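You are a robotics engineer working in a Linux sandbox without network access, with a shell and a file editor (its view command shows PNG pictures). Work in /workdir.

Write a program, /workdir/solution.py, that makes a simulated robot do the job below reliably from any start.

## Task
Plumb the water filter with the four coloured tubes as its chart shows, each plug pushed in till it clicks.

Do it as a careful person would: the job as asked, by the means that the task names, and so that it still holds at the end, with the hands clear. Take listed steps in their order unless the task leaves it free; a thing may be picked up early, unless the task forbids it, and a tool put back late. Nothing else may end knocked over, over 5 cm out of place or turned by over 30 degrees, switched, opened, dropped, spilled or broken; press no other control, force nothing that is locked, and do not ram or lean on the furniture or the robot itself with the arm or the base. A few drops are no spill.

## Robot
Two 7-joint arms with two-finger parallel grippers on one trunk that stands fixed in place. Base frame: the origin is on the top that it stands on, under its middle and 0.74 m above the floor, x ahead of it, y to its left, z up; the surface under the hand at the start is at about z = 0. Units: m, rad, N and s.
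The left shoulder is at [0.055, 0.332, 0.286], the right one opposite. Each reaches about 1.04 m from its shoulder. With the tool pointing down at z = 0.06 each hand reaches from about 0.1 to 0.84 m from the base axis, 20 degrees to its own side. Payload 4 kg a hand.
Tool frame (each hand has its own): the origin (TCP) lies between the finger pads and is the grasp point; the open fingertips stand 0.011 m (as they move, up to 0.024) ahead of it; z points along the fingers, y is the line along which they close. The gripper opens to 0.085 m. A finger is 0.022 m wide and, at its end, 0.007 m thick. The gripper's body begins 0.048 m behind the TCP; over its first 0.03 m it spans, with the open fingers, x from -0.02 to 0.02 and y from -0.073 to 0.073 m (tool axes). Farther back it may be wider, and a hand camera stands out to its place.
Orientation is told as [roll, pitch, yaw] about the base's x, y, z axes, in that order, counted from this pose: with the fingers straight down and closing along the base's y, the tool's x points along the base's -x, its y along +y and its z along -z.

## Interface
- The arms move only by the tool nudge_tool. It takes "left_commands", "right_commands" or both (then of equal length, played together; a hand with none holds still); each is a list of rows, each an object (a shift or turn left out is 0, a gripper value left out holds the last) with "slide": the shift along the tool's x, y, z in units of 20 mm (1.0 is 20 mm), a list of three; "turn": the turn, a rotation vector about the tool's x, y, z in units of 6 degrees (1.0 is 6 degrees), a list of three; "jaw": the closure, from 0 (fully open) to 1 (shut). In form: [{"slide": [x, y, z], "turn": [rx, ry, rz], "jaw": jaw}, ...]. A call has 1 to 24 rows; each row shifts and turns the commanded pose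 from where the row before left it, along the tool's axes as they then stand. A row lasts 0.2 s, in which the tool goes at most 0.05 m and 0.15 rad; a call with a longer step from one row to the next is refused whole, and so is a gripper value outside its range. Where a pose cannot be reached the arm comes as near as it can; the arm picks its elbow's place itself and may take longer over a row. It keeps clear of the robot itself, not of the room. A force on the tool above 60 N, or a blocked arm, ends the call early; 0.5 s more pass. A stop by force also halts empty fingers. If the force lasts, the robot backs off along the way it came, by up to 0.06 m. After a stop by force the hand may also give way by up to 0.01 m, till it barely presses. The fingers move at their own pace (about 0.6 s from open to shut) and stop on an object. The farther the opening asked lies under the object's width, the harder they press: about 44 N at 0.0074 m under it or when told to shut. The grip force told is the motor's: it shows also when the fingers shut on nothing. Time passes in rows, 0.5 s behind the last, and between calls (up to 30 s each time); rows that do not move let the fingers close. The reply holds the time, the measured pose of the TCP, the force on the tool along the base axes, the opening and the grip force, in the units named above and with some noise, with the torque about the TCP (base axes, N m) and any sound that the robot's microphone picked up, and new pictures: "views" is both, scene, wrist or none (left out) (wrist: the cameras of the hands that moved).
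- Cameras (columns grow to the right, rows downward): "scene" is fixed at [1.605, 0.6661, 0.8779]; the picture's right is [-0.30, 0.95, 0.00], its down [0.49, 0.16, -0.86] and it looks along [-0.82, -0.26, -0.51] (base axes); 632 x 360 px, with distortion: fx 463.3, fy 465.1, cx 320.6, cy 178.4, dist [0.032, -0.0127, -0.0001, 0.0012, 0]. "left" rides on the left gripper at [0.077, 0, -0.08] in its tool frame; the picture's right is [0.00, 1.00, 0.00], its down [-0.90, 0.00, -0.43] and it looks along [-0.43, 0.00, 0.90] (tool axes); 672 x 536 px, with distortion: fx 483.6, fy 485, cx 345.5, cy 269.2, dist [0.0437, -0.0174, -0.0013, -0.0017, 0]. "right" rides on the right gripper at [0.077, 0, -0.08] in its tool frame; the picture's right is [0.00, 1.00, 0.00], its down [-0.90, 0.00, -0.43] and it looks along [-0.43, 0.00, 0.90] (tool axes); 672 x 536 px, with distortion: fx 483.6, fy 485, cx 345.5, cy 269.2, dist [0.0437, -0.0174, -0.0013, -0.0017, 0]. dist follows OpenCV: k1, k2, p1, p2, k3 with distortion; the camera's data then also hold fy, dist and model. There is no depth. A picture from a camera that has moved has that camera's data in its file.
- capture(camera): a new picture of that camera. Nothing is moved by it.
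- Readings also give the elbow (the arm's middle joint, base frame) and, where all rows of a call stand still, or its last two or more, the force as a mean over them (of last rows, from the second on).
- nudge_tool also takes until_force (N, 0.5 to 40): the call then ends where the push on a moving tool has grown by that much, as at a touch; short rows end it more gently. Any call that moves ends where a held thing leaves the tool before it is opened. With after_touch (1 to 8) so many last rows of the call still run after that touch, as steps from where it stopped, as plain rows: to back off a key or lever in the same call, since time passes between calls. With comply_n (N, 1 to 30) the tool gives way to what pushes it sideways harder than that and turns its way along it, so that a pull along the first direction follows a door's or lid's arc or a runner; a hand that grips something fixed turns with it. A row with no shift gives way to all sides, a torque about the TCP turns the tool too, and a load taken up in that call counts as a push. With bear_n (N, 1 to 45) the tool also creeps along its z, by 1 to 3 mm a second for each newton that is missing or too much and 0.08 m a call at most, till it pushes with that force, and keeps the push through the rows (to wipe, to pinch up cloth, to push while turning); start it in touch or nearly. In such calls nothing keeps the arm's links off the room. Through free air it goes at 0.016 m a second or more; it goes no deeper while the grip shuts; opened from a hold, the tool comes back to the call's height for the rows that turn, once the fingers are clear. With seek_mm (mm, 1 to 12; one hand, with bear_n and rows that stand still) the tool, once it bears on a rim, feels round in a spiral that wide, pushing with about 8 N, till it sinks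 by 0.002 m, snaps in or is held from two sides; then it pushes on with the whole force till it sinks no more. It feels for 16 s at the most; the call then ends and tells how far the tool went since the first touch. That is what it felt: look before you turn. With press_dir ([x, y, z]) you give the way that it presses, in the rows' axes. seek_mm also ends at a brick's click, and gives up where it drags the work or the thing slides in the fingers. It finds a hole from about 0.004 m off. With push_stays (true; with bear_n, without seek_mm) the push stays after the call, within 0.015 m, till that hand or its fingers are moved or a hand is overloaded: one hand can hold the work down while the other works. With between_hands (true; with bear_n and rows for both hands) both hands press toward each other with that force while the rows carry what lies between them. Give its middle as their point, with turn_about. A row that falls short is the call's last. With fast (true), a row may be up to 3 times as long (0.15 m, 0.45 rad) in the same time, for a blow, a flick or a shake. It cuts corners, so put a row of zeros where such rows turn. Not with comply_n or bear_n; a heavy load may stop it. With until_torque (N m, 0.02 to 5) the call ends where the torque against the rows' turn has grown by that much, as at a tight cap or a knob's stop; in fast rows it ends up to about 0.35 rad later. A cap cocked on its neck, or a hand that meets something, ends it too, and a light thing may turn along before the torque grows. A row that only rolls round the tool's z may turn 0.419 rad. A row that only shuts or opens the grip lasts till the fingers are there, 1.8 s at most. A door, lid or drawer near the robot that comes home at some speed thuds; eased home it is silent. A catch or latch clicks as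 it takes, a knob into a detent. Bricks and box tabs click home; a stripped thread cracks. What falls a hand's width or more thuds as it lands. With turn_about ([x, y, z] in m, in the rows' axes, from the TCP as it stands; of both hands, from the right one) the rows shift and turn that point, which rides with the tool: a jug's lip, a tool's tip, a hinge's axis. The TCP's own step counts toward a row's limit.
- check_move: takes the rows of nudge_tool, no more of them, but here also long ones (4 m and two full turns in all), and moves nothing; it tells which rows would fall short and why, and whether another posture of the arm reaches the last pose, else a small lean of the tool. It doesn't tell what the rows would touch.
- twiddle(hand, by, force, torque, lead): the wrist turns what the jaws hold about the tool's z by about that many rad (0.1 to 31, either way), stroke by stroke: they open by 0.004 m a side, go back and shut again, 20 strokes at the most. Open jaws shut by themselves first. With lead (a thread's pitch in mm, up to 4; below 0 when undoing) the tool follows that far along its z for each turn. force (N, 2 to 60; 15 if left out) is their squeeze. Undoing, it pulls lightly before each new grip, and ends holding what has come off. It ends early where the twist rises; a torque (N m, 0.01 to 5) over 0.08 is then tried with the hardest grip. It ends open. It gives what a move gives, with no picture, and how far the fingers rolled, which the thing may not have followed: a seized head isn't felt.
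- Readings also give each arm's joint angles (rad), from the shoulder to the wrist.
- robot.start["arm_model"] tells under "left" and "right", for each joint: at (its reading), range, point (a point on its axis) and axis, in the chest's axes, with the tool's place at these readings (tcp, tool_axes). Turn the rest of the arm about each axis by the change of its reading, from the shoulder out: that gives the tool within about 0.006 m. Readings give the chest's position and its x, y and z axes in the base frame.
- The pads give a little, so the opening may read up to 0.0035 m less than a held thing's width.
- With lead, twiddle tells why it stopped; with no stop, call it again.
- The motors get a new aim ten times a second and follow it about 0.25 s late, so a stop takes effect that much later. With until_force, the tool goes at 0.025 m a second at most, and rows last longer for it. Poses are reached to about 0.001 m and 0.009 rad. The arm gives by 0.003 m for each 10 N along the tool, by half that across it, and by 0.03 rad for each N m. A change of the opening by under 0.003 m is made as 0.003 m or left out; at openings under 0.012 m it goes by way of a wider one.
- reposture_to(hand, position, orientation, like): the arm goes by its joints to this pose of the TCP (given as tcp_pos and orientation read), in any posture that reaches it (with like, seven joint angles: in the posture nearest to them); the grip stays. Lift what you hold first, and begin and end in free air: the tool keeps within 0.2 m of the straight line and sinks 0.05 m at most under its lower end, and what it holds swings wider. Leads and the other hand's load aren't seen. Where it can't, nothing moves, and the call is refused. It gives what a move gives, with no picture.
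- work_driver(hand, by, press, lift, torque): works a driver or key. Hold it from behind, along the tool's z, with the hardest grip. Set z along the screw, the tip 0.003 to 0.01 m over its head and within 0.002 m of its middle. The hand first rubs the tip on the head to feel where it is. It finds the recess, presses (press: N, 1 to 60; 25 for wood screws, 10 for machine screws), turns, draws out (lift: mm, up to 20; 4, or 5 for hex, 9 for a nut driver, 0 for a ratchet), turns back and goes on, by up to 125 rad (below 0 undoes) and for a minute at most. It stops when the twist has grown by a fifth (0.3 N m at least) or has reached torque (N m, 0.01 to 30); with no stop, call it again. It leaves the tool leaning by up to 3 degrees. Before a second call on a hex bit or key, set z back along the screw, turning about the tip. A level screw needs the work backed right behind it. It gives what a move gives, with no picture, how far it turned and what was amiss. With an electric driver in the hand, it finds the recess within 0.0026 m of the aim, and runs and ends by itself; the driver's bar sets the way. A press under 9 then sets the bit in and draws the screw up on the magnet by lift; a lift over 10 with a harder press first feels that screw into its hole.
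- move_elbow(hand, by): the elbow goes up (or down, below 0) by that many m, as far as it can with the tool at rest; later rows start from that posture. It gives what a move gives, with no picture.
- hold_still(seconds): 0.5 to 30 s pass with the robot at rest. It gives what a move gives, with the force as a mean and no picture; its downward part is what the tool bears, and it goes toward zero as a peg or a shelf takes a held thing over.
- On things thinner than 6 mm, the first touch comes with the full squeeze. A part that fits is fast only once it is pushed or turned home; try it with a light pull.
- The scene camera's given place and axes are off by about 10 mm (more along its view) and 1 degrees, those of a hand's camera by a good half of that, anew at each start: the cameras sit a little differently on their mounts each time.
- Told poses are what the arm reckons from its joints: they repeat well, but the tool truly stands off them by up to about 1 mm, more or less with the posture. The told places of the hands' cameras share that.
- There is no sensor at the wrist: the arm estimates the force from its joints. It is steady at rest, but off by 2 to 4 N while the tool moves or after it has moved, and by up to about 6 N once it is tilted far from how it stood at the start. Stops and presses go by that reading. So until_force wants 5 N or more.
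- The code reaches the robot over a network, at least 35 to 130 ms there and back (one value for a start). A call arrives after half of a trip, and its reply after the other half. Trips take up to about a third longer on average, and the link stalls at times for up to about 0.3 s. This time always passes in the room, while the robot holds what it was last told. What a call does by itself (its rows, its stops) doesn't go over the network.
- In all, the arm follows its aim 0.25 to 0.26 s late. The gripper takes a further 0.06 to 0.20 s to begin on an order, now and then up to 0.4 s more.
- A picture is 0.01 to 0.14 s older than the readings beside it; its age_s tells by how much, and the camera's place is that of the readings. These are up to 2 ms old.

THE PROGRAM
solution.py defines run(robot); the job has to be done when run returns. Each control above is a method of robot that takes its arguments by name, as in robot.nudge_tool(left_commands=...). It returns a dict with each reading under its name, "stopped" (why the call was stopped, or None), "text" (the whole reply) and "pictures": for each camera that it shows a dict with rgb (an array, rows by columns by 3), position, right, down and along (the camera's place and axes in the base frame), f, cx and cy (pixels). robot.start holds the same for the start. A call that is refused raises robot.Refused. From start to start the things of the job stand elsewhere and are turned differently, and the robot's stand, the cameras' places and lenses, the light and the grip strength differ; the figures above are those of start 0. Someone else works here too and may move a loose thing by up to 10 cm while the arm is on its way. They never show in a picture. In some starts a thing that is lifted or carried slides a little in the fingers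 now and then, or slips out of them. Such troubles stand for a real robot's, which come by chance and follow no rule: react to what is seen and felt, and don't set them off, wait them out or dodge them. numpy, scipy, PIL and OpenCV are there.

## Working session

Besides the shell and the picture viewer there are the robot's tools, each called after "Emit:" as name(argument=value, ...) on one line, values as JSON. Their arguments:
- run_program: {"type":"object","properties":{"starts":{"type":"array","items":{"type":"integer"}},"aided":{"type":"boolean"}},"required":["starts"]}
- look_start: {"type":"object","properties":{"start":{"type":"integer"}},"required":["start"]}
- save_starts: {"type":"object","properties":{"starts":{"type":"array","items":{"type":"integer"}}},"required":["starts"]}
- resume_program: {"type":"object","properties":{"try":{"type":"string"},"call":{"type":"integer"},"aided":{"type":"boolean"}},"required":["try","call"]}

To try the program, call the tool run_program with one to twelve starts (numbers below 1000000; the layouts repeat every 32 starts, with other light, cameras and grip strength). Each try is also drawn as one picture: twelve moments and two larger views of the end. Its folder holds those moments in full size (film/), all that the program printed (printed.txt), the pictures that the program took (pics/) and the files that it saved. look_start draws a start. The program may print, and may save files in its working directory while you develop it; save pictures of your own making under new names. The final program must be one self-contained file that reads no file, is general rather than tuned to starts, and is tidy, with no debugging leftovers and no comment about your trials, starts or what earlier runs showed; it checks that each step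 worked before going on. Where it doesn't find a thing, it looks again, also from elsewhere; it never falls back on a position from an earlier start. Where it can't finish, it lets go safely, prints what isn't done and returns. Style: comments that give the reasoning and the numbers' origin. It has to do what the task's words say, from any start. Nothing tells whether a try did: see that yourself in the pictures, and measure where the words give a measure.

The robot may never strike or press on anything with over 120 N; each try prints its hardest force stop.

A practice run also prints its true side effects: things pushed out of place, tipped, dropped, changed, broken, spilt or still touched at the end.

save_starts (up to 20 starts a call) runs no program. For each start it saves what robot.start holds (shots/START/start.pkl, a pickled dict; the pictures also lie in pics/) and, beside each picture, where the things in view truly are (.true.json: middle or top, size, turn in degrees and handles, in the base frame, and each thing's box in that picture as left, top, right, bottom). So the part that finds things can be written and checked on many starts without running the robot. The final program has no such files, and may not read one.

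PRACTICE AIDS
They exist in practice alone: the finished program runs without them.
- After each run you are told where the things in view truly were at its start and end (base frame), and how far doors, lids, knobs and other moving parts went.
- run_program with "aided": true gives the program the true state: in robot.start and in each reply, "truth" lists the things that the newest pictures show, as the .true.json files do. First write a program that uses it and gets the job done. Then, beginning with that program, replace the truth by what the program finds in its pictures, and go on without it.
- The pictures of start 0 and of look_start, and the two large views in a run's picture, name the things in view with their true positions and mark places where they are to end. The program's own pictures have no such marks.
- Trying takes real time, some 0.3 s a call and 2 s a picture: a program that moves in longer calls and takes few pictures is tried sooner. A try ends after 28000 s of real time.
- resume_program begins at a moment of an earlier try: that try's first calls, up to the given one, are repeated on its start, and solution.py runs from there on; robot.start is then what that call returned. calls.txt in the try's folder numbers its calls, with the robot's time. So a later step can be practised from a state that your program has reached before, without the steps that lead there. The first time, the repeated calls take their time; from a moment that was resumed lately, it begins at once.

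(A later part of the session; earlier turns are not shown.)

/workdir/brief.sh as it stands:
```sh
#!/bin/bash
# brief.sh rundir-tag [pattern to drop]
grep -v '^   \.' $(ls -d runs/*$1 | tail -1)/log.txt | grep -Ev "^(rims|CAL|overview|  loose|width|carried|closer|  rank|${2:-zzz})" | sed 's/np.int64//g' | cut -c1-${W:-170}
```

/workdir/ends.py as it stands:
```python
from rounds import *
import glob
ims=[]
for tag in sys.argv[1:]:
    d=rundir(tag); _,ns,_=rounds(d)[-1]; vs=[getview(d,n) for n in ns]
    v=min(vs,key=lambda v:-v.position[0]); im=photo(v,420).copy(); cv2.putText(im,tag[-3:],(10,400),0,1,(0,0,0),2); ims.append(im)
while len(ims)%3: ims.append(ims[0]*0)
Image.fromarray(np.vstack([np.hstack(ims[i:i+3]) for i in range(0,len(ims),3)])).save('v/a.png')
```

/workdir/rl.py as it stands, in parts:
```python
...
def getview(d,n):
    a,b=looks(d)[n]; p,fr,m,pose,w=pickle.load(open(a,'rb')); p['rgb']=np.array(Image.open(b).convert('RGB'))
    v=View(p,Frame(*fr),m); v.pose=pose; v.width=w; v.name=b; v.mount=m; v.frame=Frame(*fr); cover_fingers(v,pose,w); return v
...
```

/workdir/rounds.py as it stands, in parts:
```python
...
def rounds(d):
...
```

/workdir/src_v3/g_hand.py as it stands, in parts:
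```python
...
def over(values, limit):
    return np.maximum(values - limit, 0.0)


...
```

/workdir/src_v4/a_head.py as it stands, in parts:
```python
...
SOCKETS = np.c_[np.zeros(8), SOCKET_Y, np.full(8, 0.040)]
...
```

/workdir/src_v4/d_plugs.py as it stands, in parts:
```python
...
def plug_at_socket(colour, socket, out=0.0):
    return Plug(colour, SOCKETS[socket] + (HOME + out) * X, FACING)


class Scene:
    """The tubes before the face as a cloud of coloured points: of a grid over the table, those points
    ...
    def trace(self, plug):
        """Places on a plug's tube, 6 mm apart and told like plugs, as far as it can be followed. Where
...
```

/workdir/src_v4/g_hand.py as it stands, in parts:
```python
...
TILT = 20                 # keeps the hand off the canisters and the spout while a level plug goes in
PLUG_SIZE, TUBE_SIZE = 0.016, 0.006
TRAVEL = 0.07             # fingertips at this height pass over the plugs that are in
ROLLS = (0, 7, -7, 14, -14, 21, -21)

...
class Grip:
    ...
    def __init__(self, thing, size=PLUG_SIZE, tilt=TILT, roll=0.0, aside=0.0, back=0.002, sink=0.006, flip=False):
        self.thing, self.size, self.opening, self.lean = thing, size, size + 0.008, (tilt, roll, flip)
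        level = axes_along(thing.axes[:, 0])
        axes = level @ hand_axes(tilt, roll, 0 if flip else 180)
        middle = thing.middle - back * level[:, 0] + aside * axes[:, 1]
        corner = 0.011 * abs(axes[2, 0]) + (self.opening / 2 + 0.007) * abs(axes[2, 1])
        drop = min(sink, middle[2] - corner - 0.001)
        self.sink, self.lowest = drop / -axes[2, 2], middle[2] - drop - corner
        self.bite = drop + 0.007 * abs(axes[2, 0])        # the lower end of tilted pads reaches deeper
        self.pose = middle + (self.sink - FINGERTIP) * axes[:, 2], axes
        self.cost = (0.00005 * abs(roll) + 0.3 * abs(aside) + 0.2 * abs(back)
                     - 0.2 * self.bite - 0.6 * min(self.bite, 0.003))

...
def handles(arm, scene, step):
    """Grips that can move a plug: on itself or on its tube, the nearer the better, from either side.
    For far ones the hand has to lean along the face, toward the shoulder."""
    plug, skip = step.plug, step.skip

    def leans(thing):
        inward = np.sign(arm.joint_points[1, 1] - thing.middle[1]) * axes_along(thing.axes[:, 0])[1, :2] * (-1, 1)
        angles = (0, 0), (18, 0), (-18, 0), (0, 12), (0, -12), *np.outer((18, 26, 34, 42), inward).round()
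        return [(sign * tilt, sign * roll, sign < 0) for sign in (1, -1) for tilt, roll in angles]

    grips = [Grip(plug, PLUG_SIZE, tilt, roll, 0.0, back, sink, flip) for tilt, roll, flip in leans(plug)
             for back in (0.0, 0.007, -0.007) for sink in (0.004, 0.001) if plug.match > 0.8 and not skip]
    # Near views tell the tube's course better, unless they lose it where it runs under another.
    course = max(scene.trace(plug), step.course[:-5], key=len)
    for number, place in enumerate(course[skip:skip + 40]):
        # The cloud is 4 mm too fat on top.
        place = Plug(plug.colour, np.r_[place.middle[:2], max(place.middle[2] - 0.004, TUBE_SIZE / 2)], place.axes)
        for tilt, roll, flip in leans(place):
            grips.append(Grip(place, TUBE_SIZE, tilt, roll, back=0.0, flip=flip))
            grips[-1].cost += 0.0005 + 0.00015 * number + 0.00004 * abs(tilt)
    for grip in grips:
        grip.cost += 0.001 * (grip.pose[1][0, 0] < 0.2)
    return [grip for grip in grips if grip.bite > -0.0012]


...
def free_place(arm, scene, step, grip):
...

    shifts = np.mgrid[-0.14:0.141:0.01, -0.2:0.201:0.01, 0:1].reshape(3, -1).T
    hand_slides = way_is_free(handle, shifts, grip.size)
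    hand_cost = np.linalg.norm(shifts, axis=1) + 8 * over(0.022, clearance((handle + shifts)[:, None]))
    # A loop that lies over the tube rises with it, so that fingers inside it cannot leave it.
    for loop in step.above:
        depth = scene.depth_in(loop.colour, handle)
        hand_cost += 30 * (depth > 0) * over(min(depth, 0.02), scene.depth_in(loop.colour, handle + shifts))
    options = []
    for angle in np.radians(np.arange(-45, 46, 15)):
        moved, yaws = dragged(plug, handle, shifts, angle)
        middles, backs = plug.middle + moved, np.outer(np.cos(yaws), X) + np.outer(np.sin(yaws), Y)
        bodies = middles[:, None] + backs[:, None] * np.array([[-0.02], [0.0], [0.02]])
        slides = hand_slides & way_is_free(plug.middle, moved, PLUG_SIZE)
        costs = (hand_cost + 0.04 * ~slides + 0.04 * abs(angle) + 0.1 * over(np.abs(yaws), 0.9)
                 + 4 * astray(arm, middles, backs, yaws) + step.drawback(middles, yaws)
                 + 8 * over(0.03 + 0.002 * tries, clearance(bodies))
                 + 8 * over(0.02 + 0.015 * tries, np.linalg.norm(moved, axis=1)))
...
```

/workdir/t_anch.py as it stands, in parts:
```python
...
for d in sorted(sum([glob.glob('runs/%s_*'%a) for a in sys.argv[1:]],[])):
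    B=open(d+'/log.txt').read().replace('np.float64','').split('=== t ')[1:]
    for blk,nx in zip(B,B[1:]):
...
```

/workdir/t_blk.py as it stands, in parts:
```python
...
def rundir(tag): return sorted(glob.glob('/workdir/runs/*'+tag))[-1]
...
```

```bash
cd /workdir && W=150 ./brief.sh 051_start277 'before|down short|touch|push|seated|JUMP|$' | sed 's/np.float64//g; s/filled {.*//' | grep -v '^$' | cut -c1-150; python ends.py 051_start277 051_start158 051_start285 051_start282
```

```text
=== t 58.5 filled set() home 
next <b 83.3 -59.0 7.4 yaw -5.5 pitch -0.1 m0.99> 7
grip (20, 0, False) sink 3.4 gap 4.1 
=== t 131.0 
next <b 78.2 -0.3 9.6 yaw 30.8 pitch -0.5 m1.00> 6
grip (20, 0, False) sink 3.4 gap 3.8 
=== t 213.8 
next <y 192.1 -30.2 7.9 yaw 53.2 pitch -1.8 m0.99> 1
grip (20, 0, False) sink 3.5 gap 3.9 
=== t 278.4 
next <y 134.5 184.4 25.4 yaw -90.1 pitch -0.6 m0.99> 4
grip (20, -7, False) sink 6.4 gap 2.5 
SEEK depth 9.1 [-9.09, 0.52, 1.55]
=== t 342.6 
next <g 143.3 156.7 6.0 yaw 26.7 pitch -2.7 m1.00> 2
grip (20, 7, False) sink 1.0 gap 3.5 
=== t 415.7 
next <g 115.3 120.7 7.6 yaw -55.6 pitch 0.4 m0.99> 5
FREE gap -7.3
handle <g 154.7 -81.8 15.0 yaw -175.8 pitch -12.8 m0.00> 0.006 (0, -12, True) sink 6.3 gap -2.8
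free place [90.9, 48.95, 0.0] [0.0, 0.0, -15.0] cost 0.207 True
TROUBLE Trouble("stopped in row 2 (right hand): the force on the tool changed by as much as was asked; the commanded pose now lies on the row's line, 
=== t 468.4 
next <g 112.7 122.8 7.4 yaw -55.6 pitch 1.4 m0.99> 5
FREE gap -7.0
handle <g 154.8 -79.6 13.7 yaw -175.2 pitch -8.4 m0.00> 0.006 (-18, 0, True) sink 6.1 gap -1.1
free place [100.04, 40.78, 0.0] [-0.0, 0.0, -15.0] cost 0.218 True
TROUBLE Trouble("stopped in row 2 (right hand): the force on the tool changed by as much as was asked; the commanded pose now lies on the row's line, 
=== t 518.9 
next <g 112.4 123.5 7.0 yaw -56.0 pitch 0.9 m0.98> 5
FREE gap -7.6
handle <g 156.5 -79.8 13.8 yaw -174.8 pitch -8.4 m0.00> 0.006 (0, -12, True) sink 6.2 gap -2.2
free place [-23.41, -149.59, 0.0] [-0.0, -0.0, 45.0] cost 0.223 False
TROUBLE Trouble("stopped in row 8 (right hand): the force on the tool changed by as much as was asked; the commanded pose now lies on the row's line, 
=== t 598.2 
next <g 114.7 101.5 9.1 yaw -64.5 pitch -3.0 m0.99> 5
FREE gap -8.8
handle <g 202.6 -78.0 7.7 yaw -114.5 pitch -9.8 m0.00> 0.006 (0, 0, True) sink 4.9 gap 2.2
free place [-62.49, -79.91, 0.0] [0.0, 0.0, 45.0] cost 0.171 False
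=== t 665.5 
next <g 117.4 41.9 10.1 yaw -57.3 pitch -0.8 m0.99> 5
grip (20, 0, False) sink 2.1 gap 1.3 
=== t 720.3 
next <r 91.5 98.9 7.1 yaw -43.5 pitch 2.1 m0.97> 0
FREE gap -4.6
handle <r 198.9 -16.4 3.0 yaw -70.1 pitch -1.6 m0.00> 0.006 (0, 0, False) sink 1.7 gap 2.6
free place [10.31, 10.03, 0.0] [0.0, 0.0, -30.0] cost 0.047 True
=== t 779.6 
next <r 40.1 69.1 7.4 yaw -49.9 pitch 0.3 m1.00> 0
grip (20, 0, False) sink 3.4 gap 2.8 woven
SEEK depth 13.0 [-12.99, 0.25, -0.45]
=== t 869.2 
next <r 126.7 22.0 9.8 yaw -62.0 pitch -1.9 m0.99> 3
FREE gap -2.9
handle <r 176.2 -69.5 11.7 yaw -62.8 pitch 0.3 m0.00> 0.006 (0, 0, False) sink 6.0 gap 2.8
free place [-39.97, -29.97, 0.0] [0.0, -0.0, 30.0] cost 0.161 False
=== t 921.1 
next <r 50.7 -43.4 11.1 yaw -34.1 pitch -11.5 m0.99> 3
grip (20, -7, False) sink 6.0 gap 4.5 
=== t 984.9 
```

View /workdir/v/a.png

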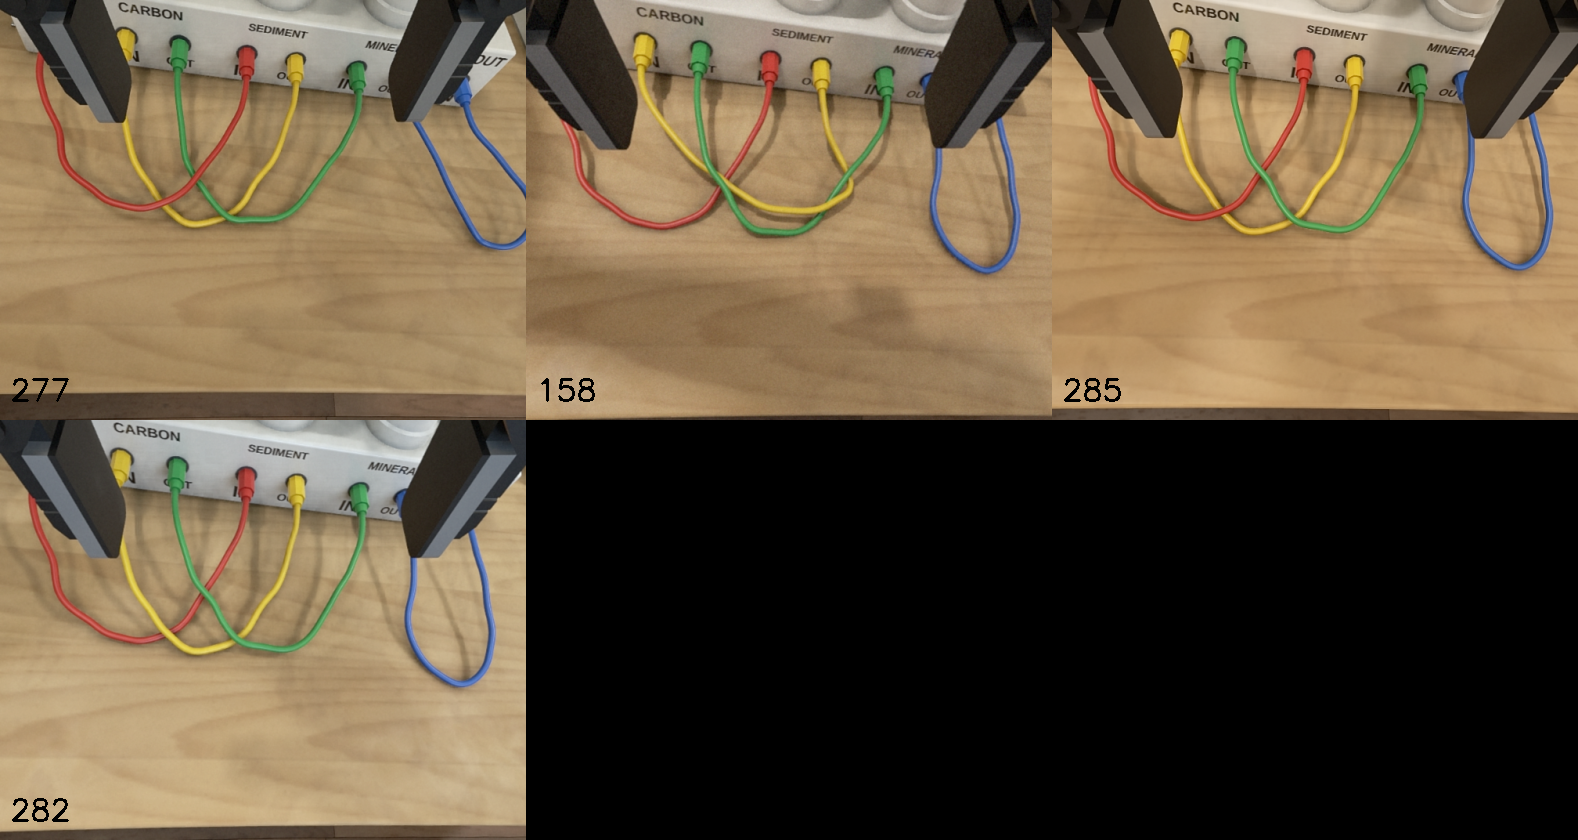

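```bash
cd /workdir && cat t_dec.py; grep -n "LOOK\|=== t" runs/051_start277/log.txt | head -24 | cut -c1-80
```

```text
# offline decisions on a saved round: python t_dec.py TAG t ...
from rounds import *
import fake
exec(open('src/z_try.py').read().split('def spy')[0].replace('''    with open("log.txt", "a") as f:\n        f.write(''','    (str(things[:1]).count("  loose") or not things) or print(('). replace(' + "\\n")','))'),fake.__dict__)
class Done(Exception): pass
def setup(tag,t):
    d=rundir(tag); _,ns,after=min(rounds(d),key=lambda r:abs(r[0]-float(t))); vs=[getview(d,n) for n in ns]
    r=Fake(int(tag.split('start')[-1])%32); r.st['text']=''; r.st['stopped']=None; r.frame=vs[0].frame
    arms=[Arm(r,x) for x in('left','right')]; [a.set_frame(r.frame) for a in arms]; arm=get_ready(arms); arm.doubt=0
    return d,arm,Scene(vs),[getview(d,n) for n in after]
def stop(*a): raise Done()
if __name__=='__main__':
  tag=None
  for t in sys.argv[1:]:
    if 'start' in t: tag=t; continue
    t,_,rr=t.partition(':')
    d,arm,sc,after=setup(tag,t); t0=time.time(); tubes=tubes_for(sc)
    for x in tubes: x.rounds=int(rr or 0)
    tube,plug,socket=next_step(arm,sc,tubes); print('==>',tag,t,P(plug),socket,'%.1f s'%(time.time()-t0))
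    fake.look_closer=lambda a,s,p,g:p; fake.hover=lambda a,g:(after or sc.views)[0]; fake.take=stop; fake.plug_in=stop
    try: fetch(arm,sc,Step(sc,tubes,tube,plug,socket))
    except Done: pass
    except Trouble as e: print('TROUBLE',e)
    print('%.1f s'%(time.time()-t0))
6:   . 6 LOOK
9:   . 8 LOOK
13:   . 10 LOOK
17:   . 12 LOOK
21:   . 14 LOOK
25:   . 16 LOOK
31:   . 20 LOOK
37:   . 25 LOOK
41:   . 29 LOOK
49:   . 37 LOOK
52:   . 40 LOOK
56:   . 44 LOOK
57:=== t 58.5 filled set() home 
70:   . 47 LOOK
82:   . 54 LOOK
99:   . 68 LOOK
101:   . 70 LOOK
103:   . 72 LOOK
108:   . 77 LOOK
110:   . 79 LOOK
111:=== t 131.0 filled {7} home 
128:   . 86 LOOK
140:   . 93 LOOK
169:   . 118 LOOK
```

```bash
cd /workdir && cat > t_len.py <<'E'
from t_dec import *
for tag in ('051_start277','051_start224','051_start104'):
    d=rundir(tag); _,ns,after=rounds(d)[-1]; sc=Scene([getview(d,n) for n in ns])
    for c,(a,b) in enumerate(((0,3),(1,4),(2,5),(6,7))):
        T=np.array([p.middle for p in sc.trace(plug_at_socket(c,a))]); L=np.r_[0,np.cumsum(np.linalg.norm(np.diff(T,axis=0),axis=1))]
        k=np.argmin(np.where(L>0.2,np.linalg.norm(T-SOCKETS[b]-0.04*X,axis=1),9))
        print(tag,c,len(T),k,T[0].round(3),T[k].round(3),'mouth to mouth %.3f'%(L[k]+np.linalg.norm(T[0]-SOCKETS[a])+np.linalg.norm(T[k]-SOCKETS[b])))
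E
python t_len.py
```

```text
Traceback (most recent call last):
  File "/workdir/t_len.py", line 5, in <module>
    T=np.array([p.middle for p in sc.trace(plug_at_socket(c,a))]); L=np.r_[0,np.cumsum(np.linalg.norm(np.diff(T,axis=0),axis=1))]
                                                                                       ~~~~~~~~~~~~~~^^^^^^^^^^^^^^^^^^^^^^^^^^
numpy.exceptions.AxisError: axis 1 is out of bounds for array of dimension 1
```

```bash
cd /workdir && cat rounds.py | head -50; sed -i 's/        T=np.array(\[p.middle for p in sc.trace(plug_at_socket(c,a))\]); L/        T=np.array([p.middle for p in sc.trace(plug_at_socket(c,a))])\n        if len(T)<10: print(tag,c,"short",len(T),ns); continue\n        L/' t_len.py; python t_len.py
```

```text
# python rounds.py tag t1 t2 ... : cloud and photos of the rounds that begin at these times
from t_scene import *
def rounds(d):
    out=[]; ls=[]
    for l in open(d+'/log.txt'):
        if 'LOOK' in l:
            ls.append(int(l.split()[1]))
            if out: out[-1][2].append(ls[-1])
        if l.startswith('==='):
            if out: del out[-1][2][-len(SURVEY):]
            out.append((float(l.split()[2]),ls[-len(SURVEY):],[]))
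    return out
CHART=[0,1,2,0,1,2,3,3]
def tubes_for(sc):
    tubes=[Tube(c,CHART) for c in range(4)]
    for t in tubes: t.plugged=[s for s in t.sockets if sc.shows_in(s,[t.colour],False)]
    return tubes
def photo(v,h,flip=True):
    im=(255*(v.rgb/255.)**0.8).astype(np.uint8)[::-1,::-1]
    return cv2.resize(im,(h*672//536,h),interpolation=cv2.INTER_AREA)
if __name__=='__main__':
    d=rundir(sys.argv[1]); R=rounds(d); rows=[]
    for t in sys.argv[2:]:
        _,ns,after=min(R,key=lambda r:abs(r[0]-float(t))); vs=[getview(d,n) for n in ns]
        sc=Scene(vs); pl=[p for t_ in tubes_for(sc) if not t_.done for p in t_.loose_plugs(sc)]
        im=show(sc,pl,[sc.trace(p) for p in pl if p.match>0.8],1250)[:370,110:930]
        ps=[photo(vs[2],370)]+[photo(getview(d,n),370) for n in after[:1]]; ps+=[ps[0]*0]*(2-len(ps))
        rows.append(np.hstack([im]+ps)); print(t,ns,after,len(sc.points))
    Image.fromarray(np.vstack(rows)).save('v/a.png')
051_start277 0 short 0 [563, 565, 567, 575, 577]
051_start277 1 64 58 [ 0.042 -0.146  0.039] [0.041 0.024 0.038] mouth to mouth 0.438
051_start277 2 65 59 [ 0.042 -0.094  0.039] [0.04  0.092 0.036] mouth to mouth 0.444
051_start277 3 40 39 [0.043 0.146 0.039] [0.146 0.276 0.01 ] mouth to mouth 0.444
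051_start224 0 64 59 [ 0.042 -0.213  0.04 ] [ 0.037 -0.026  0.039] mouth to mouth 0.441
051_start224 1 65 59 [ 0.042 -0.146  0.04 ] [0.038 0.025 0.04 ] mouth to mouth 0.441
051_start224 2 65 59 [ 0.042 -0.093  0.04 ] [0.041 0.094 0.038] mouth to mouth 0.443
051_start224 3 60 59 [0.042 0.145 0.04 ] [0.04  0.215 0.039] mouth to mouth 0.446
051_start104 0 short 0 [386, 388, 390, 397, 399]
051_start104 1 64 58 [ 0.042 -0.145  0.04 ] [0.041 0.026 0.039] mouth to mouth 0.438
051_start104 2 65 59 [ 0.042 -0.093  0.04 ] [0.039 0.094 0.037] mouth to mouth 0.441
051_start104 3 59 58 [0.042 0.145 0.04 ] [0.045 0.216 0.038] mouth to mouth 0.445
```

```bash
cd /workdir && python t_dec.py 051_start277 415 468:1 518:2 598:3 779 869 | grep -E 'handle|free place|TROUBLE' ; python - <<'E'
p='src/g_hand.py'; s=open(p).read()
s=s.replace('''PLUG_SIZE, TUBE_SIZE = 0.016, 0.006
''','''PLUG_SIZE, TUBE_SIZE = 0.016, 0.006
TUBE_LENGTH = 0.43        # from a plug's middle to the socket that holds the other end
''')
s=s.replace('''        self.thing, self.size, self.opening, self.lean = thing, size, size + 0.008, (tilt, roll, flip)
''','''        self.thing, self.size, self.opening, self.lean = thing, size, size + 0.008, (tilt, roll, flip)
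        self.leash = TUBE_LENGTH          # how much tube there is behind it
''')
s=s.replace('''            grips[-1].cost += 0.0005 + 0.00015 * number + 0.00004 * abs(tilt)
''','''            grips[-1].cost += 0.0005 + 0.00015 * number + 0.00004 * abs(tilt)
            grips[-1].leash -= 0.032 + 0.006 * (skip + number)      # the course begins 32 mm behind the plug
''')
s=s.replace('''    options = []
    for angle in np.radians(np.arange(-45''','''    # A plugged end must not be tugged at; 2 cm of the tube go into its bends.
    for mouth in SOCKETS[step.tube.plugged]:
        leash = max(grip.leash - 0.02, np.linalg.norm(handle - mouth))
        hand_cost += 30 * over(np.linalg.norm(handle + shifts - mouth, axis=1), leash)
    options = []
    for angle in np.radians(np.arange(-45''')
open(p,'w').write(s)
E
echo; python t_dec.py 051_start277 415 468:1 518:2 598:3 779 869 | grep -E 'handle|free place|TROUBLE'; python -c "
import numpy as np; S=np.zeros((8,3)); print(S[[]].shape)"; python rounds.py 051_start277 415 598
```

```text
handle <g 154.9 -81.9 14.9 yaw -176.0 pitch -12.8 m0.00> 0.006 (0, -12, True) sink 6.3 gap -2.9
free place [100.9, 38.94, 0.0] [0.0, -0.0, -15.0] cost 0.210 True
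handle <g 155.7 -79.6 13.7 yaw -175.9 pitch -8.8 m0.00> 0.006 (-18, 0, True) sink 6.1 gap -1.8
free place [100.04, 50.75, 0.0] [0.0, 0.0, -15.0] cost 0.224 True
handle <g 156.7 -79.9 14.2 yaw -175.7 pitch -6.9 m0.00> 0.006 (-18, 0, True) sink 6.1 gap -2.3
free place [110.05, 40.9, 0.0] [-0.0, 0.0, -15.0] cost 0.232 True
handle <g 136.8 56.7 5.7 yaw -63.8 pitch 2.7 m0.00> 0.006 (-18, 0, False) sink 1.9 gap 0.1
free place [-32.95, -133.37, 0.0] [-0.0, -0.0, 45.0] cost 0.205 False
handle <r 176.1 -69.3 12.1 yaw -62.8 pitch 0.5 m0.00> 0.006 (0, 0, False) sink 6.0 gap 2.6
free place [-39.94, -29.95, 0.0] [0.0, -0.0, 30.0] cost 0.161 False

handle <g 154.9 -81.9 14.9 yaw -176.0 pitch -12.8 m0.00> 0.006 (0, -12, True) sink 6.3 gap -2.9
free place [-10.0, -60.0, 0.0] [0.0, 0.0, 0.0] cost 0.246 True
handle <g 155.7 -79.6 13.7 yaw -175.9 pitch -8.8 m0.00> 0.006 (-18, 0, True) sink 6.1 gap -1.8
free place [-10.0, -70.0, 0.0] [0.0, 0.0, 0.0] cost 0.270 True
handle <g 156.7 -79.9 14.2 yaw -175.7 pitch -6.9 m0.00> 0.006 (-18, 0, True) sink 6.1 gap -2.3
free place [-28.81, -72.36, 0.0] [-0.0, -0.0, 45.0] cost 0.331 False
handle <g 136.8 56.7 5.7 yaw -63.8 pitch 2.7 m0.00> 0.006 (-18, 0, False) sink 1.9 gap 0.1
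free place [-32.95, -133.37, 0.0] [-0.0, -0.0, 45.0] cost 0.205 False
handle <r 176.1 -69.3 12.1 yaw -62.8 pitch 0.5 m0.00> 0.006 (0, 0, False) sink 6.0 gap 2.6
free place [-39.94, -29.95, 0.0] [0.0, -0.0, 30.0] cost 0.161 False
(0, 3)
415 [226, 228, 232, 235, 239] [242, 245] 35158
598 [330, 334, 342, 345, 349] [352, 355] 35316
```

View /workdir/v/a.png

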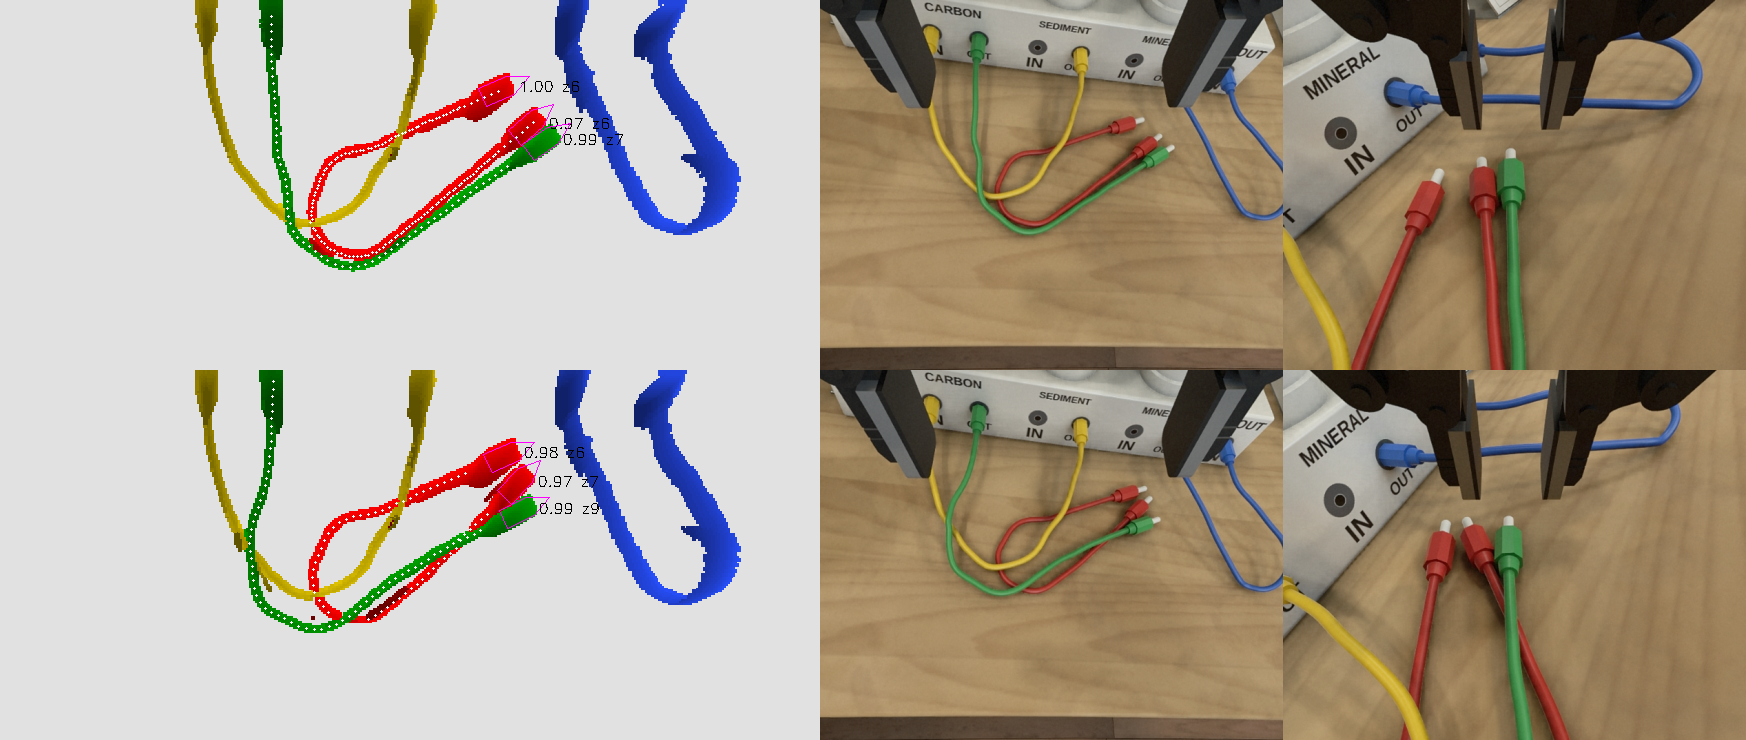

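```bash
cd /workdir && cat final.sh && ./final.sh && wc -l solution.py && awk 'length>120' solution.py | head && python3 -m pyflakes solution.py 2>&1 | head; grep -n -i -E "trial|debug|start [0-9]|earlier run|TODO|log\(|spy" solution.py | head -20
```

```text
#!/bin/bash
cd /workdir; cat src/[a-y]_*.py | grep -vE '^\s*log\(' | sed 's/QhullError) as trouble:/QhullError):/' > solution.py
1704 solution.py
python3.13: No module named pyflakes
128:    return np.log(cv2.GaussianBlur(rgb.astype(np.float32), (0, 0), blur) + 10)
224:    shade = np.log(cv2.GaussianBlur(view.rgb.astype(np.float32).mean(axis=2), (0, 0), 0.6) + 2)
```

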